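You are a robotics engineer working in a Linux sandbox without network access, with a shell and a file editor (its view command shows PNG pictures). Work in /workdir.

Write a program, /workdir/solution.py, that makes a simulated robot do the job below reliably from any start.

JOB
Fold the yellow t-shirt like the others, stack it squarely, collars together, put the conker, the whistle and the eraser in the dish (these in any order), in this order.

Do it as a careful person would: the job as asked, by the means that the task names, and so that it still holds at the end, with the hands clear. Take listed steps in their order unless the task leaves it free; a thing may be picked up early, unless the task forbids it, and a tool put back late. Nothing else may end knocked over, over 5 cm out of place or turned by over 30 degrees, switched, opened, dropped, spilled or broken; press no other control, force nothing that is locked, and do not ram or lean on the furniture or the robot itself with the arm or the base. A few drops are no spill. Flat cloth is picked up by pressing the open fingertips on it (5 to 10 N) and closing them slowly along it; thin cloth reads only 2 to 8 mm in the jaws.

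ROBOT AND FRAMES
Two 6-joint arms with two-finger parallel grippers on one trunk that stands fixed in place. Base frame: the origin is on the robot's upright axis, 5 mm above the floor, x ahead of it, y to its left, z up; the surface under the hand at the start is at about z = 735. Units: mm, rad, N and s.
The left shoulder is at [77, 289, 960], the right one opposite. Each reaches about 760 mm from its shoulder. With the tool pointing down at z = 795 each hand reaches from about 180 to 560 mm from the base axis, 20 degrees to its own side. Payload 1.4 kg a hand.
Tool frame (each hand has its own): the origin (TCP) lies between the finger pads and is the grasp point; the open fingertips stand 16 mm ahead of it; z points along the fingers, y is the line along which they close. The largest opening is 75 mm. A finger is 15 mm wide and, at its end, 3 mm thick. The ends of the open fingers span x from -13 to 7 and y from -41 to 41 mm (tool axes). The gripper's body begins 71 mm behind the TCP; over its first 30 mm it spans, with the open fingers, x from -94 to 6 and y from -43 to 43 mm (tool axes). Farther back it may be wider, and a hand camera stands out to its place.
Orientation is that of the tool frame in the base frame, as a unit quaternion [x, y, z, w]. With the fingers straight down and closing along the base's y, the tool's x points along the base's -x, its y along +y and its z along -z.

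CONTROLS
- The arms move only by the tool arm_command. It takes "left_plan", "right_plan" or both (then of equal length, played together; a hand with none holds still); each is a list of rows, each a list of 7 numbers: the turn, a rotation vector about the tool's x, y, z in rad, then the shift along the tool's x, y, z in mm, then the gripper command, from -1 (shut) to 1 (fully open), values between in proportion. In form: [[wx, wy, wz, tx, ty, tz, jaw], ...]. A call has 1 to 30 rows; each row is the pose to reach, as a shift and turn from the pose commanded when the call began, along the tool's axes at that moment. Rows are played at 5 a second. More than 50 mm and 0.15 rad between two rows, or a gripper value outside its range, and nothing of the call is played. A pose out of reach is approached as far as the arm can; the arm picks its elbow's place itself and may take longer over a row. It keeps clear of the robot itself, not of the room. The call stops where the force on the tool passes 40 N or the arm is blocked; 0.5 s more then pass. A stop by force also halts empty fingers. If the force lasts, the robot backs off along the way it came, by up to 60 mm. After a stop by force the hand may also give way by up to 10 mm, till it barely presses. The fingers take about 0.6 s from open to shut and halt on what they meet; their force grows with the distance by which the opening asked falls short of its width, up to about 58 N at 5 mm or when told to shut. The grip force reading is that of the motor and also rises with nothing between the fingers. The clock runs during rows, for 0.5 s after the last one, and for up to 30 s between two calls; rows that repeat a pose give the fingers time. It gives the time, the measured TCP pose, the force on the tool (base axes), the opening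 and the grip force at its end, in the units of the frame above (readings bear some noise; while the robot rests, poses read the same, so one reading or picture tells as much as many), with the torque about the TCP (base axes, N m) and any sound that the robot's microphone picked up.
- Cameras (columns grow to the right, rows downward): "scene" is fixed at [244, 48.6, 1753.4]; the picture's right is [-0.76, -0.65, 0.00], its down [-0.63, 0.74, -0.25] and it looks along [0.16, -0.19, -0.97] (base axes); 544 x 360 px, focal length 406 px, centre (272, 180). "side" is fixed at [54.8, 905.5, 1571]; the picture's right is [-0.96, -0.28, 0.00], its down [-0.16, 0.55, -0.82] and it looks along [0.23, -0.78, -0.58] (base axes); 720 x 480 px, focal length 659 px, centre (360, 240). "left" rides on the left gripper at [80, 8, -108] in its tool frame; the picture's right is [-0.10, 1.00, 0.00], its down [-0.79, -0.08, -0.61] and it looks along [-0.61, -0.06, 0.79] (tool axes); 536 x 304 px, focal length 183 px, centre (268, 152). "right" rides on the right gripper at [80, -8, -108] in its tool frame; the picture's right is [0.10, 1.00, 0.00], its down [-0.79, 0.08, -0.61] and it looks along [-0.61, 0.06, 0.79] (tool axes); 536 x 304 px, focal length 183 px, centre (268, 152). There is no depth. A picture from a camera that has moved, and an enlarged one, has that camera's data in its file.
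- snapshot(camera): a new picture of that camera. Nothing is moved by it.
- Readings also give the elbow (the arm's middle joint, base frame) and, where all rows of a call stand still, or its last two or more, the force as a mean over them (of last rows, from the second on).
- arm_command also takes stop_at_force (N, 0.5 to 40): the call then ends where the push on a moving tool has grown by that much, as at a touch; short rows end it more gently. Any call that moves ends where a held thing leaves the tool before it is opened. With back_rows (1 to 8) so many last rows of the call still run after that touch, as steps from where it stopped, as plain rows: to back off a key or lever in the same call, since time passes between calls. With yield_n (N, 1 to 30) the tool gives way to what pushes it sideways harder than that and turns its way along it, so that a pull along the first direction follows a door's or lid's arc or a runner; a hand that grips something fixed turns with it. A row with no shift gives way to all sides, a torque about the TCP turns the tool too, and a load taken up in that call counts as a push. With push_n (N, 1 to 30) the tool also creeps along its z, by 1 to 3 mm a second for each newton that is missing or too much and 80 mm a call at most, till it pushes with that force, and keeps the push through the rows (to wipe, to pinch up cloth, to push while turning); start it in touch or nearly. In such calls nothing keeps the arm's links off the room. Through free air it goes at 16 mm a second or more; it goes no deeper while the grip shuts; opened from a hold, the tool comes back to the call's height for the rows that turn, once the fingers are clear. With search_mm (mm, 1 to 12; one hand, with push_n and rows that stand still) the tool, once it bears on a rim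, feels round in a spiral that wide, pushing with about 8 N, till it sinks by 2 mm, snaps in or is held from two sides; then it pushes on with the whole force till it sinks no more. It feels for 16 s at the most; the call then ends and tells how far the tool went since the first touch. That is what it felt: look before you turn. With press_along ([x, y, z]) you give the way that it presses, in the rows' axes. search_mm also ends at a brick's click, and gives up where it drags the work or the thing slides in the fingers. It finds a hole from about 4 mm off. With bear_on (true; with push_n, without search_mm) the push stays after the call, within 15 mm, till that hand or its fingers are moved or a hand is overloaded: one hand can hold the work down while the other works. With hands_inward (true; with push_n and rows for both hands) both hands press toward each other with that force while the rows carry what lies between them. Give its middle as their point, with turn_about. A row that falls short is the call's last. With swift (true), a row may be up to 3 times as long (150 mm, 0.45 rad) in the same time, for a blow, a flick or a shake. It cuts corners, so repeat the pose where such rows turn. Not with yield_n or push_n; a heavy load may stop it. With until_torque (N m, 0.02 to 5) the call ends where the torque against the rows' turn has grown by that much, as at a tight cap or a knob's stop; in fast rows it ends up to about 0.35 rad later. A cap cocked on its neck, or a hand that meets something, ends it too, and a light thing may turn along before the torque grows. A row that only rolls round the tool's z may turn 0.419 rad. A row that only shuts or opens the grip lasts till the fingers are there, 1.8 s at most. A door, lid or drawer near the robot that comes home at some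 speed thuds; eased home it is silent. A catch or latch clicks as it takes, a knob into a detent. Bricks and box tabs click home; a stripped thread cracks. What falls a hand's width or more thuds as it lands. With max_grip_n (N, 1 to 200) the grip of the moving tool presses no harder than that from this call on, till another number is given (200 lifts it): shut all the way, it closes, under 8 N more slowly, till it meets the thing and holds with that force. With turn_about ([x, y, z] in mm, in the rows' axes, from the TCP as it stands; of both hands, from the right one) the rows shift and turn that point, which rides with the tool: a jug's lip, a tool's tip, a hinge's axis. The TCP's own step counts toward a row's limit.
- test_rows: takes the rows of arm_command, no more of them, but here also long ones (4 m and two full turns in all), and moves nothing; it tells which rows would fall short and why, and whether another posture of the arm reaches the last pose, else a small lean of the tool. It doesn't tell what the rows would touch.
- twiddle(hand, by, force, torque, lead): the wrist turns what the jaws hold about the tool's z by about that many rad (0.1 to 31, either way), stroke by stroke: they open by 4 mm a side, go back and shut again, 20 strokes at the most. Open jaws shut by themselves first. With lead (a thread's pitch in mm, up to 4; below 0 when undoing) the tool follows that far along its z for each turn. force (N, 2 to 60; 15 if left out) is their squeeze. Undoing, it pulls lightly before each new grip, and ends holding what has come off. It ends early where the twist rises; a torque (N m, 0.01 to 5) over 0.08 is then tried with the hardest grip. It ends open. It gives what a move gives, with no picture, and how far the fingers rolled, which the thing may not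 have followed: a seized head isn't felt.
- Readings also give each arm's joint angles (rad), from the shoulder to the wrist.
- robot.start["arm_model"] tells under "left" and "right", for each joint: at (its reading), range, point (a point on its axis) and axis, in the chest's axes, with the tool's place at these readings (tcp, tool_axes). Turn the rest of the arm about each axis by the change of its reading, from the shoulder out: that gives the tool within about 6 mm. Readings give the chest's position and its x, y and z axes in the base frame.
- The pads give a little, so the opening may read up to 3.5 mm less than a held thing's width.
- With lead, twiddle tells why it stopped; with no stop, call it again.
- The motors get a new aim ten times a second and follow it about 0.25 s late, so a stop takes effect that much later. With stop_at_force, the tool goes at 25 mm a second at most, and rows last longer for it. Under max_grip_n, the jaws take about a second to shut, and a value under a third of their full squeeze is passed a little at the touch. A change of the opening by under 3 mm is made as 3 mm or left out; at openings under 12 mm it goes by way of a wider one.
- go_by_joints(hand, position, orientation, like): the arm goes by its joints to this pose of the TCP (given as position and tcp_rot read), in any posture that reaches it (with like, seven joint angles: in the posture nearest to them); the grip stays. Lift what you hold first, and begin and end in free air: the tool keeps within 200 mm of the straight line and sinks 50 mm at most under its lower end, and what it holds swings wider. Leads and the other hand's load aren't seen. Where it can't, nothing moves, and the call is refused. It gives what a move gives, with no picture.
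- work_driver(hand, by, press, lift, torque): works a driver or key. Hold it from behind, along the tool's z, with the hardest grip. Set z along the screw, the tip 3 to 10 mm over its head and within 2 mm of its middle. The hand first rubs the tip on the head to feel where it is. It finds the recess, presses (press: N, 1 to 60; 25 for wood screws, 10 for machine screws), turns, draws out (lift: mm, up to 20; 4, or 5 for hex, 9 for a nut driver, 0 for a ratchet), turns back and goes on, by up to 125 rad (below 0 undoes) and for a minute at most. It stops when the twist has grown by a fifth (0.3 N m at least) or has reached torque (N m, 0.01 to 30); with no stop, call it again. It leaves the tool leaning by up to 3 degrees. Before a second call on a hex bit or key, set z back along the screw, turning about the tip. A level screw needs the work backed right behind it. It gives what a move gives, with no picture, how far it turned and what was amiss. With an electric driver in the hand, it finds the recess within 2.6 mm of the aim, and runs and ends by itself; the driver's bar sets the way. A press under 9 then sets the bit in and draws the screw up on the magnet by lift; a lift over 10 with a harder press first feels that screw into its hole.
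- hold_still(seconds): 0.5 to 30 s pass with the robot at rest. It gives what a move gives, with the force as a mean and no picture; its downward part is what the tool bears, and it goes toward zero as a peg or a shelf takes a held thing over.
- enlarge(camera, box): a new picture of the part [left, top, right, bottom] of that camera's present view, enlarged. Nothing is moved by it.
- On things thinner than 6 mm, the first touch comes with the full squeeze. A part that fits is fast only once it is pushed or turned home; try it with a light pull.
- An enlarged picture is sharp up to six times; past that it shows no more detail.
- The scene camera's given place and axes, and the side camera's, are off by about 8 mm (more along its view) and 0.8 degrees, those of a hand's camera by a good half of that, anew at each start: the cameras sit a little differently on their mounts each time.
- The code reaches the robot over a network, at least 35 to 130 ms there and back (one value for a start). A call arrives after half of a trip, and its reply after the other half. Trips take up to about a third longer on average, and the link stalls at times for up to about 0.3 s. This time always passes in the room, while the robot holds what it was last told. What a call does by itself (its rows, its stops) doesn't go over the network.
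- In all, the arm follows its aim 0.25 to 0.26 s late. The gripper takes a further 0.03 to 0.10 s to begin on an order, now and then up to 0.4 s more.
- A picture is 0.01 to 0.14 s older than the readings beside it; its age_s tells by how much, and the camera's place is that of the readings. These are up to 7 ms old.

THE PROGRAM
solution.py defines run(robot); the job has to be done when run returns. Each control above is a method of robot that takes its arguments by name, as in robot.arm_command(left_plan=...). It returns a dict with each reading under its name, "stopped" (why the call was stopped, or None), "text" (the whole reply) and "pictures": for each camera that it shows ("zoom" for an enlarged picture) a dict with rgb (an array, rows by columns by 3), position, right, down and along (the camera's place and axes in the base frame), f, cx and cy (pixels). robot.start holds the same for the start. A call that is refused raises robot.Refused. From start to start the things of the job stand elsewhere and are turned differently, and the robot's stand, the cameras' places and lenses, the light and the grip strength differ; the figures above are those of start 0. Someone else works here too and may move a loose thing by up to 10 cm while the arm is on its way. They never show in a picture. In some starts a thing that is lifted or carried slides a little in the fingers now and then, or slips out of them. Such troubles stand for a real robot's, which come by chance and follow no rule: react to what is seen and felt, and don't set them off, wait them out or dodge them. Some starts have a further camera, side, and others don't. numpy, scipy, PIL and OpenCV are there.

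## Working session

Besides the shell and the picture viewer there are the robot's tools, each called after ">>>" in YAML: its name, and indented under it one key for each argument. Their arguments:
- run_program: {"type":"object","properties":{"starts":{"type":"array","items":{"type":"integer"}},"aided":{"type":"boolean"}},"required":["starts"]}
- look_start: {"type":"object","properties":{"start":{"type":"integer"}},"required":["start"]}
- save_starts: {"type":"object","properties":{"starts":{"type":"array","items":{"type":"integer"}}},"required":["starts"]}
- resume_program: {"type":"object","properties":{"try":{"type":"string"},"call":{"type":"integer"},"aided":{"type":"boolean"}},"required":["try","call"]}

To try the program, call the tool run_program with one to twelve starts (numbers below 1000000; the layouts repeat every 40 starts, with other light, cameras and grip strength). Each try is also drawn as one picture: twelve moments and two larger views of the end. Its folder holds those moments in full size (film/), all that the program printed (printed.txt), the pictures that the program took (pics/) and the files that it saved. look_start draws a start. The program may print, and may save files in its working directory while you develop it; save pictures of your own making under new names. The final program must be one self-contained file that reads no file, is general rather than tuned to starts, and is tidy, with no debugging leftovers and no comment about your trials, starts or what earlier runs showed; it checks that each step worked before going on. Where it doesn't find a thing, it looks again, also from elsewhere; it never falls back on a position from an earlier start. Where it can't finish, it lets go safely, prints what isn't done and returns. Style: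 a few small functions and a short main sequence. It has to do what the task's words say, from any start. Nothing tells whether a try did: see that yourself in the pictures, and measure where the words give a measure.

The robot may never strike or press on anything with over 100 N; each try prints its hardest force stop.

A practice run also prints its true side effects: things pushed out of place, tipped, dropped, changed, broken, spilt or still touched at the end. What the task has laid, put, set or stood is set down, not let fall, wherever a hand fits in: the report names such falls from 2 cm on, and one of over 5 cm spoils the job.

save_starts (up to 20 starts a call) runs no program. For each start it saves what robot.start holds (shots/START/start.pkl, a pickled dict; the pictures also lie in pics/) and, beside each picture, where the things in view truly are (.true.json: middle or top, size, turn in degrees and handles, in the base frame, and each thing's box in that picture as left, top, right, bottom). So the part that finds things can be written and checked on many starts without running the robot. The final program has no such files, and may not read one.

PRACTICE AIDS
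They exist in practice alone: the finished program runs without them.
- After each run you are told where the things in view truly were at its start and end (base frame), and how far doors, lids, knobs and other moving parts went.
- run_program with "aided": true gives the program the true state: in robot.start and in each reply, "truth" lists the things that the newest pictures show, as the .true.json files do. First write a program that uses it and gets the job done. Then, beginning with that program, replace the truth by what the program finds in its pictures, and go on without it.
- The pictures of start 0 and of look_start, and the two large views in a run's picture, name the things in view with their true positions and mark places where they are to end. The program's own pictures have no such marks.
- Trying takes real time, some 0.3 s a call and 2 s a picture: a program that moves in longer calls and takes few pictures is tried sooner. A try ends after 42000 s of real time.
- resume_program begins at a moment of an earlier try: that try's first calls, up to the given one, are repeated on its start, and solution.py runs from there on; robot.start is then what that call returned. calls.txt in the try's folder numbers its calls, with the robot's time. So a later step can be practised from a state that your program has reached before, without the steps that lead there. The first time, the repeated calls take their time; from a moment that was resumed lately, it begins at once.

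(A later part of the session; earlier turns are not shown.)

```bash
cd /workdir && sed -n 330,800p solution.py
```

```text
    cell = [step, step, 0.5]
    return np.unique(np.round(points / cell), axis=0) * cell


def log_colour(rgb):
    red, green, blue = np.log(cv2.GaussianBlur(np.float32(rgb), (0, 0), 0.8) + 2).transpose(2, 0, 1)
    return np.dstack([red - green, blue - green, green])


def table_colour(rgb):
    """The table top's colour in this camera, told from the greys by its distance to the shirt's yellow."""
    colour = log_colour(rgb).reshape(-1, 3)
    r, b, _ = colour.T
    yellow = (b < -0.29) & (abs(r - 0.1) < 0.12)
    expected = np.median(r[yellow]) - 0.2 if yellow.sum() > 300 else -0.1
    table = (abs(r - expected) < 0.06) & (abs(b - 0.05) < 0.1)
    return np.median(colour[table], axis=0) if table.sum() > 300 else np.array([-0.1, 0.05, 4.9])


class Picture(namedtuple("Picture", "camera joints rgb colour position axes focal centre")):
    """A picture and its camera; the columns of axes are the picture's right, down and depth."""

    def mask(self, name):
        return COLOURS[name](*self.colour.transpose(2, 0, 1))

    def moved(self, error):
        return self._replace(position=self.position + self.axes @ error[:3], axes=self.axes @ turn(error[3:]))

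    def project(self, points):
        seen = (points - self.position) @ self.axes
        return self.centre + self.focal * seen[..., :2] / np.maximum(seen[..., 2:], 1e-3)

    def cast(self, pixels, height):
        """The points at this height that show at the pixels."""
        rays = np.c_[(pixels - self.centre) / self.focal, np.ones(len(pixels))] @ self.axes.T
        return self.position + rays * (height - self.position[2]) / np.minimum(rays[:, 2:], -1e-3)

    def sample(self, image, points):
        """The image's values at a grid of points; zero where they are out of view."""
        pixels = np.float32(np.clip(self.project(points) - 0.5, -9, 9999))
        return cv2.remap(np.float32(image), pixels, None, cv2.INTER_LINEAR)

    def blobs(self, name, height):
        """The patches of a colour, as they would lie at this height, the largest first."""
        mask, table = np.uint8(shrunk(grown(self.mask(name), 1), 1)), self.mask("table")
        patches, _ = cv2.findContours(mask, cv2.RETR_EXTERNAL, cv2.CHAIN_APPROX_NONE)
        for patch in sorted(patches, key=cv2.contourArea, reverse=True)[:40]:
            hull = cv2.fillConvexPoly(np.zeros_like(mask), cv2.convexHull(patch), 1)
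            inside = cv2.drawContours(hull & ~table, [patch], 0, 1, -1)
            points = self.cast(np.argwhere(inside)[:, ::-1] + 0.5, height)
            depth = cv2.distanceTransform(inside, cv2.DIST_L2, 5)[inside > 0]
            middle, (length, width), angle = cv2.minAreaRect(np.float32(points[:, :2]))
            heading = (angle + 90 * (length < width) + 90) % 180 - 90
            yield Blob(Frame(np.r_[middle, height], heading), max(length, width), min(length, width),
                       points, np.average(points, axis=0, weights=depth**4))

    def border(self, inner, outer):
        """Pixels, to a fraction, where the colour is halfway between two neighbouring regions."""
        image = cv2.GaussianBlur(np.float32(self.rgb), (0, 0), 0.7)
        masks = [shrunk(self.mask(name), 1) for name in (inner, outer)]
        one, other = (cv2.GaussianBlur(image * mask[..., None], (0, 0), 2)
                      / (cv2.GaussianBlur(np.float32(mask), (0, 0), 2)[..., None] + 1e-9) for mask in masks)
        side = ((image - (one + other) / 2) * (one - other)).sum(-1)
        near = (grown(masks[0], 5) & grown(masks[1], 5))[:-1, :-1]
        here, found = side[:-1, :-1], []
        for beside, step in ((side[:-1, 1:], (1, 0)), (side[1:, :-1], (0, 1))):
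            crossing = near & (here * beside < 0)
            part = here[crossing] / (here - beside)[crossing]
            found.append(np.argwhere(crossing)[:, ::-1] + 0.5 + np.outer(part, step))
        return np.vstack(found)


class Eyes:
    """Takes pictures, and corrects their cameras' places by what has been learnt of their errors."""

    def __init__(self, body):
        self.body = body
        self.errors = {camera: np.zeros(6) for camera in ("scene", *HANDS)}
        self.table = {}

    def take(self, camera, box=None):
        robot, arm = self.body.robot, self.body.arms.get(camera)
        data = (robot.enlarge(camera=camera, box=box)["pictures"]["zoom"] if box
                else robot.snapshot(camera=camera)["pictures"][camera])
        if camera not in self.table:
            self.table[camera] = table_colour(data["rgb"])
        axes = Rotation.from_matrix(np.transpose([data["right"], data["down"], data["along"]])).as_matrix()
        return Picture(camera, arm and arm.measured, data["rgb"], log_colour(data["rgb"]) - self.table[camera],
                       np.array(data["position"], float), axes, data["f"], np.array([data["cx"], data["cy"]]))

    def corrected(self, picture):
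        if picture.camera in HANDS:
            read_tip, read_axes, _ = forward(picture.camera, picture.joints)
            tip, axes, _ = forward(picture.camera, picture.joints + self.body.arms[picture.camera].offsets)
            twist = axes @ read_axes.T
            picture = picture._replace(position=tip + twist @ (picture.position - read_tip), axes=twist @ picture.axes)
        return picture.moved(self.errors[picture.camera])

    def look(self, camera, box=None):
        return self.corrected(self.take(camera, box))

    def close_up(self, point, reach):
        """An enlarged picture from the scene camera of what lies within reach of a point."""
        wide = self.look("scene")
        pixels = np.clip(wide.project(point + reach * RING), 0, wide.rgb.shape[1::-1])
        return self.look("scene", np.int32([*pixels.min(axis=0), *pixels.max(axis=0)]).tolist())


class Chart:
    """A level grid round a frame's origin, on which pictures are laid out as seen from above."""

    def __init__(self, frame, reach_along, reach_left, step):
        self.frame, self.step, self.corner = frame, step, -np.array([reach_along, reach_left])
        along, left = np.meshgrid(np.arange(-reach_along, reach_along, step), np.arange(-reach_left, reach_left, step))
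        self.points = frame.world(np.dstack([along, left, np.zeros_like(along)]))

    def share(self, picture, name):
        return picture.sample(picture.mask(name), self.points)

    def cells(self, points):
        cells = (self.frame.local(points)[..., :2] - self.corner) / self.step
        return np.int32(np.clip(cells, 0, np.array(self.points.shape[1::-1]) - 1))

    def places(self, cells):
        """The base-frame points of cells given as (column, row)."""
        flat = self.corner + np.reshape(cells, (-1, 2)) * self.step
        return self.frame.world(np.c_[flat, np.zeros(len(flat))])


# ---------------------------------------------------------------- the spread shirt as a gauge

def mirrored(half):
    return np.vstack([half, np.array(half)[::-1] * [1, -1]])


def dotted(outline, height):
    corners = np.c_[outline, np.full(len(outline), height)]
    return np.vstack([np.linspace(a, b, int(np.linalg.norm(b - a)) + 1, endpoint=False)
                      for a, b in zip(corners, np.roll(corners, -1, axis=0))])


# The shirt's pattern from the middle of its hem: toward the collar, and to the left.
SHIRT = mirrored([(0, 166.5), (264, 167), (247.5, 204), (337, 260), (347, 254), (400, 163), (409, 143),
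                  (440, 65), (453, 54), (443, 45), (438, 30), (436, 10)])
APPLE = mirrored([(289 + 44.7 * np.sin(a), 18 + 27 * np.cos(a)) for a in np.radians(range(-130, 131, 10))])
SHIRT_LINES = {("yellow", "table"): dotted(SHIRT, 2.5), ("print", "yellow"): dotted(APPLE, 3.5)}
FINGER_ENDS = np.array([[1.5, -38.8, 0], [1.5, 38.8, 0]])  # of the open hand, from the fingertips' middle
TABLE_HEIGHT = 740.0  # roughly


def spot_shirt(pictures):
    """Roughly where the spread shirt lies, or None."""
    chart = Chart(Frame(np.array([550.0, 200.0, TABLE_HEIGHT]), 0.0), 600, 750, 5.0)
    evidence = np.clip(sum(chart.share(p, "yellow") - chart.share(p, "table") for p in pictures), -1, 1)
    matches = []
    for heading in range(-40, 41, 2):
        hem = Frame(-225 * level(heading), heading)
        outline = np.int32(hem.world(dotted(SHIRT, 0))[:, :2] / chart.step + 70.5)
        inside = cv2.fillPoly(np.zeros((140, 140), np.float32), [outline], 1)
        _, score, _, cell = cv2.minMaxLoc(cv2.matchTemplate(evidence, 2 * inside - grown(inside, 6), cv2.TM_CCORR))
        matches.append((score / inside.sum(), heading, chart.places(np.add(cell, 70))[0] + hem.origin))
    score, heading, origin = max(matches, key=lambda match: match[0])
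    return Frame(origin, heading) if score > 0.35 else None


def linearised(function, values):
    result = function(values)
    return result, np.array([function(values + nudge) - result for nudge in 1e-4 * np.eye(len(values))]) / 1e-4


def register(picture, shirt):
    """Where the camera must be for the shirt's lines to fall on those seen: (position, axes, covariance)."""
    lines = [(picture.border(*colours), shirt.world(dots)) for colours, dots in SHIRT_LINES.items()]
    error, prior = np.zeros(6), np.diag(np.repeat([30.0, 0.1], 3) ** -2)
    for scale in (20, 20, 12, 8, 5, 3, 2, 1, 1, 1):
        camera, normal, gradient = picture.moved(error), prior.copy(), prior @ error
        for seen, dots in lines:
            pixels = camera.project(dots)
            apart, nearest = cKDTree(pixels).query(seen)
            seen, nearest = seen[apart < 4 * scale + 4], nearest[apart < 4 * scale + 4]
            across = (pixels[nearest] - pixels[nearest - 1])[:, ::-1] * [1, -1]
            across /= np.linalg.norm(across, axis=1, keepdims=True) + 1e-9
            matched = dots[nearest]
            miss, slopes = linearised(lambda e: ((picture.moved(e).project(matched) - seen) * across).sum(1), error)
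            weighted = slopes * 0.1 / (scale**2 + miss**2)
            normal += weighted @ slopes.T
            gradient += weighted @ miss
        error -= np.linalg.solve(normal, gradient)
    camera = picture.moved(error)
    return shirt.local(camera.position), turn(-UP * np.radians(shirt.heading)) @ camera.axes, np.linalg.inv(normal)


def finger_ends(picture):
    tip, axes, _ = forward(picture.camera, picture.joints)
    return tip + FINGER_ENDS @ axes.T


def see_finger_ends(pictures):
    """The pixels of the open fingers' ends: the tops of what is dark in all of one hand's pictures."""
    light, found = np.max([picture.rgb[..., 1] for picture in pictures], axis=0), []
    for column, row in np.int32(pictures[0].project(finger_ends(pictures[0]))):
        patch = cv2.resize(light[row - 22:row + 28, column - 22:column + 22], None, fx=4, fy=4)
        dark = np.uint8(patch < 0.6 * np.percentile(patch, 3) + 0.4 * np.median(patch))
        _, labels, sizes, _ = cv2.connectedComponentsWithStats(dark)
        rows, columns = np.nonzero(labels == 1 + np.argmax(sizes[1:, 4]))
        found.append([column - 22 + (columns[rows < rows.min() + 6].mean() + 0.5) / 4, row - 22 + rows.min() / 4])
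    return np.array(found)


def adjust(eyes, shirt, views):
    """Fit the shirt's place, the joints' offsets and the cameras' errors to the registered views."""
    arms = eyes.body.arms
    play = np.diag(np.repeat([1.5, 0.004], 3) ** 2)
    whiteners = [np.linalg.inv(np.linalg.cholesky(spread + play * (p.camera in HANDS))) for p, _, _, spread in views]
    own = [[view[0] for view in views if view[0].camera == hand] for hand in HANDS]
    fingers = [(pictures[-1], see_finger_ends(pictures)) for pictures in own if len(pictures) > 3]
    usual = {hand: forward(hand, inverse(hand, MOUNT[hand] + [320, 0, -100], tool_axes(0)))[2] for hand in HANDS}

    def adopt(values):
        eyes.errors = dict(zip(("scene", *HANDS), values[4:22].reshape(3, 6)))
        arms["left"].offsets, arms["right"].offsets = values[22:].reshape(2, 6)
        return Frame(values[:3], np.degrees(values[3]))

    def misfit(values):
        place = adopt(values)
        parts = [[(place.origin[2] - TABLE_HEIGHT) / 12]]
        parts += [error / np.repeat([8, 0.014], 3) * (1 + (camera in HANDS)) for camera, error in eyes.errors.items()]
        parts += [usual[hand] @ arm.offsets / np.repeat([5, 0.05], 3) for hand, arm in arms.items()]
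        parts += [(p.moved(eyes.errors[p.camera]).project(finger_ends(p)) - seen).ravel() for p, seen in fingers]
        for (picture, position, axes, _), whitener in zip(views, whiteners):
            camera = eyes.corrected(picture)
            parts.append(whitener @ np.r_[(place.world(position) - camera.position) @ camera.axes,
                                          turn_of(camera.axes.T @ turn(UP * values[3]) @ axes)])
        return np.concatenate(parts)

    guess = np.concatenate([shirt.origin, [np.radians(shirt.heading)], *eyes.errors.values(),
                            *(arm.offsets for arm in arms.values())])
    for tolerance in (30, 5, 3, 3):
        miss, slopes = linearised(misfit, guess)
        weighted = slopes / (1 + (miss / tolerance) ** 2)
        guess = guess - np.linalg.solve(weighted @ slopes.T, weighted @ miss)
    return adopt(guess)


def fit_outline(points, outlines, frame):
    """Shift and turn the frame till its dotted outlines lie on the points: (how many agree, frame)."""
    dots, along = np.vstack(outlines), np.vstack([line - np.roll(line, 1, axis=0) for line in outlines])
    tree, normals = cKDTree(dots[:, :2]), np.cross(along, UP) / np.linalg.norm(along, axis=1, keepdims=True)
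    for scale in (30, 30, 20, 12, 8, 5, 3, 3):
        local = frame.local(points)
        apart, nearest = tree.query(local[:, :2])
        miss = ((local - dots[nearest]) * normals[nearest]).sum(1)
        slopes = np.c_[normals[nearest, :2], np.cross(local, normals[nearest])[:, 2]].T
        weighted = slopes / (1 + (apart / scale) ** 2) ** 2
        ahead, left, angle = np.linalg.solve(weighted @ slopes.T + np.diag([1, 1, 1e4]), weighted @ miss)
        frame = Frame(frame.at(ahead, left), frame.heading + np.degrees(angle))
    return np.sum(apart < 6), frame


def relocate(pictures, lines, frame):
    """Where a pattern lies that is expected near this frame; None if too little of it is seen."""
    points = np.vstack([picture.cast(picture.border(*colours), frame.origin[2] + dots[0, 2])
                        for picture in pictures for colours, dots in lines.items()])
    dots = frame.world(np.vstack(list(lines.values())))
    points = thinned(points[cKDTree(dots).query(points)[0] < 110], 3)
    agreeing, frame = max((fit_outline(points, list(lines.values()), Frame(frame.at(*shift), frame.heading))
                           for shift in product((0, -60, 60), repeat=2)), key=lambda fit: fit[0])
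    return frame if agreeing > len(dots) / 12 else None


# ---------------------------------------------------------------- getting ready

def ready_pose(hand):
    return Pose(np.array([370.0, 330.0 * SIDE[hand], 995.0]), tool_axes(5 * SIDE[hand], 20))


def parked_pose(hand):
    return Pose(np.array([130.0, 620.0 * SIDE[hand], 995.0]), tool_axes(78 * SIDE[hand], 20))


def get_ready(body, hands=HANDS):
    body.swing(**{hand: ready_pose(hand) for hand in hands})


def park(body, hands=HANDS):
    """Take the hands out of the scene camera's view of the work."""
    hands = [hand for hand in hands if distance(body.arms[hand].tip, parked_pose(hand).tip) > 40]
    if hands:
        get_ready(body, hands)
        body.swing(**{hand: parked_pose(hand) for hand in hands})


def look_round(eyes, hands):
    """Pictures of the table from the hands, each held high at three places."""
    body = eyes.body
    for hand in hands:
        get_ready(body, [hand])
        for bearing in np.array([0, -25, -50]) * SIDE[hand]:
            tip = MOUNT[hand] + 380 * level(bearing) - 20 * UP
            body.swing(**{hand: body.arms[hand].leaned(tip, tool_axes(bearing, -15), OPEN)})
            yield eyes.look(hand)
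        park(body, [hand])


# Views of the spread shirt: the fingertips in its frame, then the tool's heading and tilt.
GAUGE_VIEWS = {
    "left": [(250, 0, 200, 0, 0), (120, 0, 150, 0, -15), (250, -100, 150, -30, 20),
             (330, -94, 60, 0, 40), (215, 0, 60, -60, 20), (215, 0, 60, 60, 0)],
    "right": [(100, -250, 200, 45, 20), (150, -330, 120, 0, 0), (150, -330, 120, 120, 0),
              (100, -250, 120, 70, 10), (215, -190, 90, 45, 40), (60, -110, 90, 75, 40)],
}


def calibrate(body, eyes):
    """Find the shirt, and learn from it how the arms and the cameras are off."""
    park(body)
    picture = eyes.take("scene")
    shirt = spot_shirt([picture]) or spot_shirt([picture, *look_round(eyes, HANDS)])
    if not shirt:
        raise Trouble("no spread yellow t-shirt is to be seen")
    views = [(picture, *register(picture, shirt))]
    for hand, arm in body.arms.items():
        get_ready(body, [hand])
        for count, (*place, heading, tilt) in enumerate(GAUGE_VIEWS[hand]):
            body.glide(240, **{hand: arm.leaned(shirt.at(*place), tool_axes(heading, tilt), OPEN)})
            picture = eyes.take(hand)
            views.append((picture, *register(picture, shirt)))
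            if count % 3 == 2:
                shirt = adjust(eyes, shirt, views)
        park(body, [hand])
    return shirt


# ---------------------------------------------------------------- what else is on the table

def rectangle(length, width):
    return mirrored([(-length / 2, width / 2), (length / 2, width / 2)])


Kind = namedtuple("Kind", "length width height colour")
PILE = Kind(222, 180, 62, "green")
DISH = Kind(125, 105, 28, "dish")
DISH_LINES = {("dish", "ground"): dotted(rectangle(DISH.length, DISH.width), DISH.height - 2)}
DISH_FLOOR = 4.0
THING_COUNT = 3
THING_HEIGHT = 22.0
GRASP_HEIGHT = 4.0
TRUNK_FRONT = 172.0


class Scene:
    """What has been seen on the table: the pile, the dish and the small things."""

    def __init__(self, robot):
        self.body = Body(robot)
        self.eyes = Eyes(self.body)
        self.height, self.pile_height = TABLE_HEIGHT, PILE.height
        self.pile = self.dish = None
        self.things, self.grasps_tried = [], []

    def find(self, picture, kind):
        """The frame, on the table, of the pile or the dish; None if the picture doesn't show it whole."""
        for blob in picture.blobs(kind.colour, self.height + 0.85 * kind.height):
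            if abs(blob.length - kind.length) < 22 and abs(blob.width - kind.width) < 22:
                return Frame(blob.frame.at(0, 0, -0.85 * kind.height), blob.frame.heading)
        return None

    def find_things(self, picture):
        """The brown, red and pink patches in reach that lie in the dish, or near it with table all round them."""
        bare, ring = picture.mask("table") | picture.mask("dish"), 38 * RING[None]
        near = [blob for blob in picture.blobs("warm", self.height + THING_HEIGHT / 2)
                if blob.width > 12 and 20 < blob.length < 150 and distance(blob.core, self.dish.origin) < 480
                and any(arm.stretch(blob.core) < 640 for arm in self.body.arms.values())]
        return [blob._replace(points=thinned(blob.points, 4)) for blob in near
                if self.in_dish(blob) or blob.length < 105 and picture.sample(bare, blob.core + ring).mean() > 0.25]

    def in_dish(self, thing):
        return np.all(np.abs(self.dish.local(thing.core)[:2]) < [DISH.length / 2, DISH.width / 2])

    def loose(self):
        return [thing for thing in self.things if not self.in_dish(thing)]

    def room_round(self, point):
        return min((distance(point, thing.core) for thing in self.things), default=np.inf)

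    def note(self, picture):
        self.pile = self.find(picture, PILE) or self.pile
        self.dish = self.find(picture, DISH) or self.dish
        return self.pile and self.dish

    def survey(self, expected=0):
        """Look over the table; from the hands too if the pile, the dish or so many loose things aren't seen."""
        park(self.body)
        if not any(map(self.note, chain([self.eyes.look("scene")], look_round(self.eyes, HANDS[::-1])))):
            raise Trouble("the pile or the dish is not to be seen")
        park(self.body)
        close = self.eyes.close_up(self.dish.origin + [60, 130, 0], 330)
        self.note(close)
        self.things = []
        for picture in chain([close], look_round(self.eyes, HANDS[::-1])):
            self.things += [thing for thing in self.find_things(picture) if self.room_round(thing.core) > 25]
            if len(self.loose()) >= expected or len(self.things) >= THING_COUNT:
                break
        self.things = sorted(self.things, key=lambda thing: (self.in_dish(thing), thing.width))[-THING_COUNT:]
        park(self.body)

    def obstacles(self):
        """Points on top of what a hand must not touch."""
        top = np.array(list(product(np.linspace(-0.5, 0.5, 13), np.linspace(-0.5, 0.5, 11), [1])))
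        pile = self.pile.world(top * [PILE.length + 20, PILE.width + 30, self.pile_height])
        dish = self.dish.world(dotted(rectangle(DISH.length - 6, DISH.width - 6), DISH.height)[::5])
        return np.vstack([pile, dish, *(thing.points + THING_HEIGHT / 2 * UP for thing in self.things)])


class Floor(Chart):
    """How far each place on the table is from its edge, and from all on it but the small things and the shirt."""

    def __init__(self, scene, shirt):
        super().__init__(Frame(np.array([500.0, 50.0, scene.height]), 0.0), 400, 550, 2.0)
        free = np.uint8(self.share(scene.eyes.look("scene"), "table") > 0.5)
        cv2.fillPoly(free, [self.cells(shirt.world(dotted(SHIRT, 0)))], 1)
        for thing in scene.things:
            cv2.circle(free, self.cells(thing.frame.origin).tolist(), 15, 1, -1)
        self.room = self.step * cv2.distanceTransform(np.uint8(shrunk(grown(free, 4), 4)), cv2.DIST_L2, 5)

    def room_at(self, points):
        column, row = self.cells(points).T
        return self.room[row, column]


def clearance(pose, obstacles, held=()):
    """How far the hand, and the points it holds, keep from the trunk, the obstacles and all under them."""
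    half = pose.jaw / 2
    one_side = [(-2, half, -4, 6), (-8, half + 4, -25, 10), (-22, half + 12, -55, 20),
                (-84, 15, -102, 18), (-84, 45, -102, 18), (-48, 45, -102, 18), (-12, 45, -102, 18)]
    balls = np.array([*one_side, *np.multiply(one_side, [1, -1, 1, 1]), (*BOOM, 30), *((*point, 1) for point in held)])
    centres = pose.tip + balls[:, :3] @ pose.axes.T
    apart = centres[:, None] - obstacles
    apart[..., 2] = np.maximum(apart[..., 2], 0)
    return (np.minimum(np.sqrt((apart**2).sum(axis=2).min(axis=1)), centres[:, 0] - TRUNK_FRONT) - balls[:, 3]).min()


def best(options, otherwise):
    """The choice with the highest merit, of (merit, choice) pairs."""
    if not options:
        raise Trouble(otherwise)
    return max(options, key=lambda option: option[0])[1]


def lowest(axes):
    """How far over a surface the fingertips must stay for the hand's camera to clear it."""
    return max(46 - (axes @ BOOM)[2], 0)


def let_go(scene):
    """Lower what the hands hold, open them and lift them clear."""
    body = scene.body
    holding = [arm for arm in body.arms.values() if arm.jaw == 0 and arm.gap > EMPTY]
    if holding:
        with_cloth = body.left.jaw == body.right.jaw == 0
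        near_pile = with_cloth and any(distance(arm.tip[:2], scene.pile.origin[:2]) < 280 for arm in holding)
        height = scene.height + 10 + near_pile * scene.pile_height
        with suppress(Trouble):
            body.glide(80, **{arm.hand: arm.above(arm.goal, min(height + lowest(arm.goal.axes) - arm.tip[2], 0))
                              for arm in holding})
    for hand, arm in body.arms.items():
        with suppress(Trouble):
            body.glide(**{hand: [arm.goal._replace(jaw=min(arm.gap + 15, OPEN), press=0.0)] * 2})
    with suppress(Trouble):
        body.glide(**{hand: arm.above(arm.goal, np.clip(950 - arm.tip[2], 0, 130)) for hand, arm in body.arms.items()})
```

```bash
cd /workdir && sed -n 800,1252p solution.py
```

```text
# ---------------------------------------------------------------- moving the small things

def plan_grasp(scene, thing, handicaps):
    """The arm, pose and tilt for taking a thing at its thickest place; a grasp that has failed is avoided."""
    obstacles, options = scene.obstacles(), []
    tried = [pose.axes for pose in scene.grasps_tried if distance(pose.tip, thing.core) < 25]
    for hand, heading in product(handicaps, thing.frame.heading + np.arange(0, 360, 15)):
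        arm, frame = scene.body.arms[hand], Frame(thing.core, heading)
        along, across, _ = frame.local(thing.points).T
        band = across[abs(along) < abs(along).min() + 9]
        tip = frame.at(-2, (band.max() + band.min()) / 2, GRASP_HEIGHT - THING_HEIGHT / 2)
        unfit = handicaps[hand] + np.ptp(band) / 3 + np.ptp(across) / 6
        unfit += 5 * sum(axes[:, 1] @ level(heading + 90) > 0.8 for axes in tried)
        for tilt, off_trunk, spare in product((0, 10, -10, 20, -20, 30, 37), (0, 12, 24), (36, 20)):
            axes = turn([0, np.radians(off_trunk), 0]) @ tool_axes(heading, tilt)
            if arm.reaches(tip, axes, 0.12) and lowest(axes) < GRASP_HEIGHT:
                pose = Pose(tip, axes, min(np.ptp(band) + spare, OPEN))
                room = min(clearance(pose._replace(jaw=jaw), obstacles) for jaw in (pose.jaw, np.ptp(band)))
                awkward = abs(tilt) / 10 + off_trunk / 2 + abs(arm.solve(tip, axes)[5] - arm.joints[5])
                options.append((min(room, 2 * room, 10) + spare / 5 - unfit - awkward, (arm, pose, tilt)))
    return best(options, "a small thing is out of reach")


def see_again(scene, thing, hand):
    """The thing as a hand sees it; as it was known, if from there it runs together with another."""
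    apart = [(distance(other.points, thing.core).min(), other) for other in scene.find_things(scene.eyes.look(hand))]
    seen = best([(-gap, other) for gap, other in apart if gap < 15], "a small thing is no longer where it was")
    return thing if seen.length + seen.width > thing.length + thing.width + 35 else seen


def approach(scene, thing, handicaps):
    """Bring a hand over a thing and look at it from there: (the thing as now seen, arm, grasp, tilt)."""
    body = scene.body
    arm, pose, tilt = plan_grasp(scene, thing, handicaps)
    scene.grasps_tried.append(pose)
    get_ready(body, [arm.hand])
    for _ in range(3):
        body.swing(**{arm.hand: arm.above(pose, 140)})
        body.glide(**{arm.hand: arm.above(pose, 55)})
        thing = see_again(scene, thing, arm.hand)
        hovering, (_, pose, tilt) = pose, plan_grasp(scene, thing, {arm.hand: 0})
        if np.linalg.norm(turn_of(pose.axes @ hovering.axes.T)) < 0.8:
            break
        body.glide(**{arm.hand: arm.above(hovering, 140)})
    else:
        body.swing(**{arm.hand: arm.above(pose, 140)})
    return thing, arm, pose, tilt


def as_held(thing, tip, axes):
    """A grasped thing's points in the tool's axes; the jaws square it, unless they take it nearly end to end."""
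    skew = (thing.frame.heading - heading_of(axes[:, 1])) % 180 - 90
    return (thinned(thing.points, 6) - tip) @ turn(UP * np.radians(skew if abs(skew) < 60 else 0)) @ axes


def take(scene, thing, handicaps):
    """Grasp a thing with the hand that suits best after its handicap: (arm, tilt, the thing in the tool's axes)."""
    scene.things = [other for other in scene.things if other is not thing]
    thing, arm, pose, tilt = approach(scene, thing, handicaps)
    shut = pose._replace(jaw=0)
    scene.body.glide(80, **{arm.hand: [arm.above(pose, 40), *arm.landing(pose), pose, pose, shut, shut]})
    if arm.gap < THIN:
        raise Trouble("the fingers missed a small thing")
    return arm, tilt, as_held(thing, arm.tip if distance(arm.tip, pose.tip) > 7 else pose.tip, pose.axes)


def plan_setting(scene, arm, tilt, held, spots):
    """The pose that sets what is held on one of the spots, given as (point, merit), where there is room."""
    middle = (held.min(axis=0) + held.max(axis=0)) / 2
    obstacles, options = scene.obstacles(), []
    spots = sorted(((point, merit + np.interp(scene.room_round(point), (0, 25, 65), (-70, 0, 20)))
                    for point, merit in spots), key=lambda spot: spot[1])
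    for (point, merit), angle, more in product(spots[-20:], range(0, 360, 15), (0, 12, -12, 24)):
        axes = tool_axes(scene.dish.heading + angle, tilt + more)
        pose = Pose(point + THING_HEIGHT / 2 * UP - axes @ middle, axes, arm.gap + 10)
        if tilt + more < 38 and arm.reaches(pose.tip, axes, 0.12):
            awkward = abs(more) / 6 + np.ptp(held @ axes.T @ level(scene.dish.heading + 90)) / 3
            options.append((min(clearance(pose, obstacles, held), 8) + merit - awkward, pose))
    return best(options, "no place for a small thing is in reach")


def carry_over(scene, arm, end, held):
    """Carry what is held to above a pose, no higher than needed to clear all that is on the way."""
    obstacles = scene.obstacles()
    tips = np.linspace(np.r_[arm.goal.tip[:2], end.tip[2]], end.tip, 16)
    joints = np.linspace(arm.joints, arm.solve(end.tip, end.axes), 16) + arm.offsets
    way = [Pose(tip, forward(arm.hand, own)[1], 0) for tip, own in zip(tips, joints)]
    for height in (40, 60, 85, 110, 135):
        raised = [arm.above(pose, height) for pose in way]
        if min(clearance(pose._replace(jaw=arm.gap), obstacles, held) for pose in raised) > 14:
            break
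    scene.body.glide(100, **{arm.hand: [raised[0], *raised]})
    if arm.gap < THIN:
        raise Trouble("a small thing slipped out of the fingers")


def set_down(body, arm, pose):
    shut = pose._replace(jaw=0)
    down = [arm.above(shut, 36), *arm.landing(shut), shut, shut._replace(press=1.5)]
    body.glide(70, **{arm.hand: [*down, pose, pose, pose, arm.above(pose, 50)]})
    body.glide(**{arm.hand: arm.above(pose, 140)})


def dish_spots(dish, thing):
    """Places in the dish with their merits: long things go best side by side at one end, a round one at the other."""
    dish, is_long = Frame(dish.origin, dish.heading % 180), thing.length > 1.4 * thing.width
    slots = [(-18, -19, is_long), (-18, 19, is_long), (31, 0, not is_long)]
    return [(dish.at(along + ahead, left + aside, DISH_FLOOR), 28 * suits - np.hypot(ahead, aside) / 3)
            for (along, left, suits), ahead, aside in product(slots, (-4, 0, 4), (-4, 0, 4))]


def set_in_dish(scene, arm, tilt, held, spots):
    """Carry what is held over the dish, see from there where the dish is, and set it in."""
    pose = plan_setting(scene, arm, tilt, held, spots)
    for _ in range(3):
        carry_over(scene, arm, pose, held)
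        was, scene.dish = scene.dish, relocate([scene.eyes.look(arm.hand)], DISH_LINES, scene.dish) or scene.dish
        shift = scene.dish.world(was.local(pose.tip)) - pose.tip
        moved = np.linalg.norm(shift) > 35  # less is taken for the cameras' error, and split between them
        pose = arm.leaned(pose.tip + (shift if moved else shift / 2), pose.axes, pose.jaw)
        if not moved:
            break
    set_down(scene.body, arm, pose)


def set_on_table(scene, arm, tilt, held, spots):
    """Set what is held on one of the spots, far enough from the other things to be told from them."""
    spots = [(point, merit + min(scene.room_round(point), 100))
             for point, merit in spots if arm.stretch(point) < EASY_STRETCH]
    pose = plan_setting(scene, arm, tilt, held, spots)
    carry_over(scene, arm, pose, held)
    set_down(scene.body, arm, pose)


@contextmanager
def attempt(scene):
    """A move of a small thing; if it goes wrong, the hands let go, so that it can be tried again."""
    try:
        yield
    except Trouble as trouble:
        print("Trying again, as", trouble)
        let_go(scene)


def fill_dish(scene, free):
    """Put the small things in the dish, looking anew after each; a hand too far from it passes them on."""
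    handicaps = {hand: 15 * (arm.stretch(scene.dish.origin) > 520) for hand, arm in scene.body.arms.items()}
    passing_spots = [(free.at(*shift), 0) for shift in product((-40, 0, 40), repeat=2)]
    placed = 0
    for count in range(12):
        scene.survey(THING_COUNT - placed)
        loose = sorted(scene.loose(), key=lambda thing: distance(thing.core, scene.dish.origin))
        if not loose:
            break
        thing = loose[(count - placed) % len(loose)]
        with attempt(scene):
            arm, tilt, held = take(scene, thing, handicaps)
            if handicaps[arm.hand]:
                set_on_table(scene, arm, tilt, held, passing_spots)
            else:
                set_in_dish(scene, arm, tilt, held, dish_spots(scene.dish, thing))
                placed += 1
    else:
        scene.survey()
    if scene.loose() or max(placed, len(scene.things)) < THING_COUNT:
        raise Trouble("not all of them are seen to lie in it")


# ---------------------------------------------------------------- holding cloth

# A place in the shirt's pattern; the tool's heading against the shirt's, its tilt, its cant and its opening;
# how far the hand moves toward the hem as it closes; and the least that the jaws read with all layers in them.
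Grip = namedtuple("Grip", "along left heading tilt cant jaw sweep least")
PINCH_FORCE = 7.5


def canted(axes, cloth, angle):
    """The tool turned so that the finger on the collar's side stands lower."""
    return turn(level(cloth.heading + 90) * np.radians(angle)) @ axes


def cloth_pose(scene, arm, cloth, grip):
    """The pose nearest to a grip that is in reach and clear of all else."""
    tip, obstacles, options = cloth.at(grip.along, grip.left, 2), scene.obstacles(), []
    for askew, tilt in product(range(-50, 51, 5), range(0, 45, 2)):
        pose = Pose(tip, canted(tool_axes(cloth.heading + grip.heading + askew, tilt), cloth, grip.cant), grip.jaw)
        if arm.reaches(tip, pose.axes, 0.08):
            awkward = abs(askew) / 3 + abs(tilt - grip.tilt) / 2 + max(tilt - 38, 0)
            options.append((2 * min(clearance(pose, obstacles), 8) - awkward, pose))
    return best(options, f"the {arm.hand} hand cannot reach the shirt")


def hover(scene, cloth, lines, grips):
    """Bring the hands over their grips, and follow the cloth if they see it elsewhere: (cloth, poses)."""
    body = scene.body
    for _ in range(3):
        poses = {hand: cloth_pose(scene, arm, cloth, grips[hand]) for hand, arm in body.arms.items()}
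        get_ready(body)
        body.swing(**{hand: arm.above(poses[hand], 130) for hand, arm in body.arms.items()})
        seen = relocate([scene.eyes.look(hand) for hand in HANDS], lines, cloth) or cloth
        if all(distance(seen.at(*grip[:2]), cloth.at(*grip[:2])) < 25 for grip in grips.values()):
            return cloth, poses
        cloth = seen
    raise Trouble("the shirt does not stay in one place")


def close_on(body, cloth, grips, poses, force):
    """Press the open fingertips on the cloth, close them slowly along it, and ease off.

    Where one finger stands on the table and one on the cloth, the cant grows as they close, so that both bear.
    """
    paths = {}
    for hand, pose in poses.items():
        sweep, paths[hand] = -grips[hand].sweep * level(cloth.heading), body.arms[hand].landing(pose)
        for part in (*np.linspace(0, 1, 7), 1):
            axes = canted(pose.axes, cloth, 4 * grips[hand].cant * part**2)
            paths[hand].append(Pose(pose.tip + part * sweep, axes, (1 - part) * pose.jaw, force))
    try:
        body.glide(80, **paths)
    except Trouble:  # cloth that slides between the closing fingers may stop the move
        body.glide(80, **{hand: path[-1:] * 4 for hand, path in paths.items()})
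    body.glide(**{hand: body.arms[hand].above(body.arms[hand].goal, 3) for hand in poses})


def pinch(scene, cloth, lines, grips):
    """Take hold of the cloth with both hands; a hand that got too little of it tries again."""
    body = scene.body
    cloth, poses = hover(scene, cloth, lines, grips)
    for count in range(3):
        body.glide(200, **{hand: body.arms[hand].above(pose, 14 if count else 40) for hand, pose in poses.items()})
        close_on(body, cloth, grips, poses, PINCH_FORCE + count)
        poses = {hand: pose for hand, pose in poses.items()
                 if body.arms[hand].gap < (grips[hand].least if count < 2 else EMPTY)}
        if not poses:
            return cloth
        body.glide(**{hand: [pose._replace(jaw=jaw, press=PINCH_FORCE / 2) for jaw in np.linspace(0, pose.jaw, 4)]
                      for hand, pose in poses.items()})
        poses = {hand: pose._replace(jaw=min(pose.jaw + 10, OPEN)) for hand, pose in poses.items()}
    raise Trouble("the fingers got no hold of the shirt")


def carry_cloth(body, speed, *pairs):
    body.follow(speed, *pairs)
    if min(body.left.gap, body.right.gap) < EMPTY:
        raise Trouble("the shirt slipped out of the fingers")


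def release(body):
    """Open both hands a little and draw them back along the fingers, then up."""
    paths = {}
    for hand, arm in body.arms.items():
        pose = arm.goal._replace(jaw=25)
        back = arm.leaned(pose.tip - 35 * pose.axes[:, 2], pose.axes)
        paths[hand] = [pose, pose, back, arm.leaned(back.tip + 90 * UP - 20 * level(arm.bearing(back.tip)), back.axes)]
    body.glide(100, **paths)
    get_ready(body, ["right"])
    park(body)


# ---------------------------------------------------------------- the fold across

CROSS_FOLD = 230  # from the hem
HANG = 208  # how far the doubled shirt hangs below the hands
SIDE_GRIPS = {hand: Grip(CROSS_FOLD, 142 * side, 85, 15, 0, 50, 0, EMPTY) for hand, side in SIDE.items()}
EDGE_GRIPS = {"left": Grip(CROSS_FOLD + 14, 92, 0, 32, 0, 55, 0, 3), "right": Grip(422, 77, 90, 30, 2.5, 70, 29, 3)}
DOUBLED = mirrored([(CROSS_FOLD, 167), *SHIRT[1:5], (398, 166), (438, 166), *SHIRT[7:12]])
DOUBLED_LINES = {("yellow", "table"): dotted(DOUBLED, 6), ("print", "yellow"): dotted(APPLE, 10)}


def covered(doubled, points):
    along, left, _ = doubled.local(points).T
    return (along > CROSS_FOLD - 50) & (along < 495) & (abs(left) < 290)


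def plan_doubled(scene, floor, places):
    """Where to lay the shirt doubled, with its collar to the right: on free table, in easy reach of both hands."""
    left, right, options = scene.body.left, scene.body.right, []
    footprint = np.array(list(product(range(CROSS_FOLD, 490, 15), range(-100, 261, 20), [0])))
    shoulder = EDGE_GRIPS["right"]
    for x, y, heading in product(range(440, 621, 10), range(-60, 241, 10), range(-100, -49, 10)):
        doubled = Frame(Frame(np.array([x, y, scene.height]), heading).at(-shoulder.along, -shoulder.left), heading)
        first, last = (doubled.at(along, SIDE_GRIPS["right"].left) for along in (CROSS_FOLD + HANG, CROSS_FOLD))
        strains = [2 * (right.stretch(doubled.at(*shoulder[:2])) - 595), right.stretch(last) - 620, 2 * (285 - last[0]),
                   2 * (285 - first[0]), left.stretch(doubled.at(*EDGE_GRIPS["left"][:2])) - 490]
        in_the_way = sum(covered(doubled, thing.core) for thing in scene.things)
        no_room = max(15 * in_the_way - np.sum(~covered(doubled, places + [0, 15, 0])), 0)
        cost = np.sum(np.maximum(strains, 0) ** 2) / 40 + 4 * np.sum(floor.room_at(doubled.world(footprint)) == 0)
        options.append((y / 100 - abs(heading + 80) / 10 - cost - 25 * in_the_way - 6 * no_room, doubled))
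    return best(options, "there is no room for folding")


def make_room(scene, shirt):
    """Choose the place for the doubled shirt, and set aside the small things that lie there."""
    floor = Floor(scene, shirt)
    grid = np.array(list(product(range(270, 500, 20), range(-400, 200, 20), [scene.height])))
    places = grid[(floor.room_at(grid) > 28) & (shirt.local(grid)[:, 1] < -290) & (scene.pile.local(grid)[:, 1] > 0)]
    doubled = plan_doubled(scene, floor, places)
    places = places[~covered(doubled, places + [0, 15, 0])]
    merits = (np.minimum(floor.room_at(places), 45) / 3 + np.minimum(distance(places, scene.pile.origin), 220) / 8
              - distance(places, scene.dish.origin) / 100)
    for count in range(6):
        in_the_way = [thing for thing in scene.loose() if covered(doubled, thing.core)]
        if not in_the_way or not len(places):
            break
        handicaps = {hand: 20 * np.mean(arm.stretch(places) > EASY_STRETCH) for hand, arm in scene.body.arms.items()}
        with attempt(scene):
            set_on_table(scene, *take(scene, in_the_way[count % len(in_the_way)], handicaps), zip(places, merits))
        scene.survey()
    return doubled


def bring_near(scene, shirt):
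    """Slide the shirt with the left fingertips till the right hand reaches its side."""
    body, left = scene.body, scene.body.left
    for _ in range(3):
        too_far = body.right.stretch(shirt.at(*SIDE_GRIPS["right"][:2])) - 632
        if too_far < 0:
            break
        start, shift = shirt.at(170, -110, 2), (1.25 * too_far + 30) * level(-125)
        first, last = (left.leaned(tip, tool_axes(left.bearing(start)), OPEN) for tip in (start, start + shift))
        get_ready(body, ["left"])
        body.glide(200, left=left.above(first, 40))
        body.glide(80, left=[*left.landing(first), first._replace(press=5), last._replace(press=5), last,
                             left.above(last, 60)])
        park(body)
        expected = Frame(shirt.origin + 0.8 * shift, shirt.heading)
        shirt = relocate([scene.eyes.look("scene")], SHIRT_LINES, expected) or expected
    return shirt


def fold_across(scene, shirt, doubled):
    """Lift the shirt by its middle, so that it hangs double, and lay it down with the hem half underneath."""
    body = scene.body
    shirt = pinch(scene, shirt, SHIRT_LINES, SIDE_GRIPS)
    askew = {hand: heading_of(-arm.goal.axes[:, 0]) - shirt.heading for hand, arm in body.arms.items()}

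    def pair(frame, along, height, lean):
        headings = {"left": max(frame.heading + askew["left"], -40), "right": max(frame.heading + askew["right"], 70)}
        return {hand: arm.leaned(frame.at(along, SIDE_GRIPS[hand].left, height), tool_axes(headings[hand]), by=lean)
                for hand, arm in body.arms.items()}

    collar = CROSS_FOLD + HANG + 16
    start, end = Frame(shirt.at(CROSS_FOLD, 0), shirt.heading), Frame(doubled.at(collar, 0), doubled.heading)
    last = pair(doubled, CROSS_FOLD + 14, 10, 38)
    last["right"] = body.right.above(last["right"], lowest(last["right"].axes))
    carry_cloth(body, 160, pair(start, 0, 110, 50), *(pair(frame, 0, HANG + 45, 65) for frame in start.toward(end, 5)))
    carry_cloth(body, 110, pair(end, 0, HANG, 65), pair(end, 80 - HANG, 80, 55), last)
    release(body)
    seen = (relocate([scene.eyes.close_up(doubled.at(335, 0), 290)], DOUBLED_LINES, doubled)
            or relocate(list(look_round(scene.eyes, ["left"])), DOUBLED_LINES, doubled))
    if not seen:
        raise Trouble("the fold across did not come out flat")
    return seen


# ---------------------------------------------------------------- the sides, folded under on the pile

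FOLDED_HEIGHT = 44.0
# The left hand's way over the pile: toward the collar, to the left, and above the pile's top.
WAY = np.array([(-86.0, 154, 340), (-86, -88, 170), (-90, 15, 88), (-94, 73, 28)])


def edge_pair(body, frame, span, height, roll):
    """The hands on the left edge's fold line; the left one rolls about that line, so its pleat isn't twisted."""
    left, tip, tilt = body.left, frame.at(0, 0, height), EDGE_GRIPS["left"].tilt
    rolled = [turn(level(frame.heading) * np.radians(-angle)) @ tool_axes(frame.heading, tilt)
              for angle in np.arange(roll, 92, 2)]
    stretched = turn(UP * np.radians(left.bearing(tip) - frame.heading + 90 - tilt)) @ rolled[-1]
    axes = next((axes for axes in rolled if left.reaches(tip, axes, 0.08)), stretched if roll > 50 else rolled[0])
    aloft = np.clip((height - 120) / 110, 0, 1)
    shoulder = frame.at(span, -23, height - 10 * aloft)
    return {"left": left.leaned(tip, axes),
            "right": body.right.leaned(shoulder, tool_axes(frame.heading + 80, 14 + 12 * aloft))}


def way_over(body, pile, span):
    """The left hand's way over the pile, with its outermost points drawn in till both hands reach them."""
    way = WAY + PILE.height * UP
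    while body.right.stretch(pile.world(way[0] + [span, 0, 0])) > FULL_STRETCH - 5 and way[0, 1] > way[3, 1]:
        way[0, 1] -= 2
    while body.left.stretch(pile.world(way[1])) > FULL_STRETCH and way[1, 1] < way[2, 1]:
        way[1] += [0, 2, 0.7]
    return way


def fold_onto_pile(scene, doubled):
    """Hang the doubled shirt from its left edge, trail its right side onto the pile, and come back over it."""
    body, left, right, pile = scene.body, scene.body.left, scene.body.right, scene.pile
    pinch(scene, doubled, DOUBLED_LINES, EDGE_GRIPS)
    span = distance(left.goal.tip, right.goal.tip) + 10
    way = way_over(body, pile, span)
    start = Frame(np.r_[left.goal.tip[:2], scene.height], doubled.heading)
    over = [Frame(pile.at(along, across), pile.heading) for along, across, _ in way]
    flight = [edge_pair(body, frame, span, way[0, 2] + 10, 15 * k) for k, frame in enumerate(start.toward(over[0], 5))]
    laying = [edge_pair(body, frame, span, height, 60) for frame, height in zip(over, way[:, 2])]
    carry_cloth(body, 150, *(edge_pair(body, start, span, height, 0) for height in (110, 230)), *flight)
    carry_cloth(body, 60, *laying[:1] * 3)
    carry_cloth(body, 100, laying[1])
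    carry_cloth(body, 100, *laying[2:])
    parted = right.goal._replace(jaw=14)
    body.glide(60, right=[parted, parted, right.leaned(parted.tip + 34 * level(pile.heading), parted.axes)])
    release(body)
    scene.pile_height += FOLDED_HEIGHT


def pat_flat(scene):
    """Press the folded shirt's bulging side down with the right fingertips."""
    body, arm, pile, path = scene.body, scene.body.right, scene.pile, []
    for along in (-75, -25, 30):
        pose = arm.leaned(pile.at(along, -28, PILE.height + FOLDED_HEIGHT / 2), tool_axes(pile.heading, 30), 60)
        path += [arm.above(pose, 45), pose, pose._replace(press=3), pose, arm.above(pose, 45)]
    get_ready(body, ["right"])
    body.swing(right=arm.above(path[0], 60))
    body.glide(100, right=[*path, arm.above(path[-1], 60)])
    park(body)


def lies_square(scene):
    """Whether the folded shirt's edges are seen within 25 mm of the pile's."""
    picture = scene.eyes.close_up(scene.pile.at(0, 0, scene.pile_height), 230)
    blobs = [blob for blob in picture.blobs("yellow", scene.height + PILE.height + FOLDED_HEIGHT / 2)
             if distance(blob.core, scene.pile.origin) < 150]
    if not blobs:
        return False
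    points = scene.pile.local(blobs[0].points)[:, :2]
    edges = np.array([points.max(axis=0), -points.min(axis=0)])
    return np.abs(edges - [PILE.length / 2 + 4, PILE.width / 2 + 4]).max() < 25


def run(robot):
    scene = Scene(robot)
    steps = ["folding and stacking the t-shirt", "putting the conker, the whistle and the eraser in the dish"]
    try:
        shirt = calibrate(scene.body, scene.eyes)
        scene.height = shirt.origin[2]
        scene.survey(THING_COUNT)
        place = make_room(scene, shirt)
        doubled = fold_across(scene, bring_near(scene, shirt), place)
        scene.survey()
        fold_onto_pile(scene, doubled)
        pat_flat(scene)
        if not lies_square(scene):
            print("Not done: the t-shirt is on the pile, but its edges are not seen to lie square with it.")
        del steps[0]
        fill_dish(scene, free=Frame(doubled.at(420, -40), doubled.heading))
    except (Trouble, robot.Refused) as trouble:
        print(f"Not done: {', and '.join(steps)}; {trouble}.")
        with suppress(Trouble, robot.Refused):
            let_go(scene)
            for hand in HANDS[::-1]:
                park(scene.body, [hand])
```

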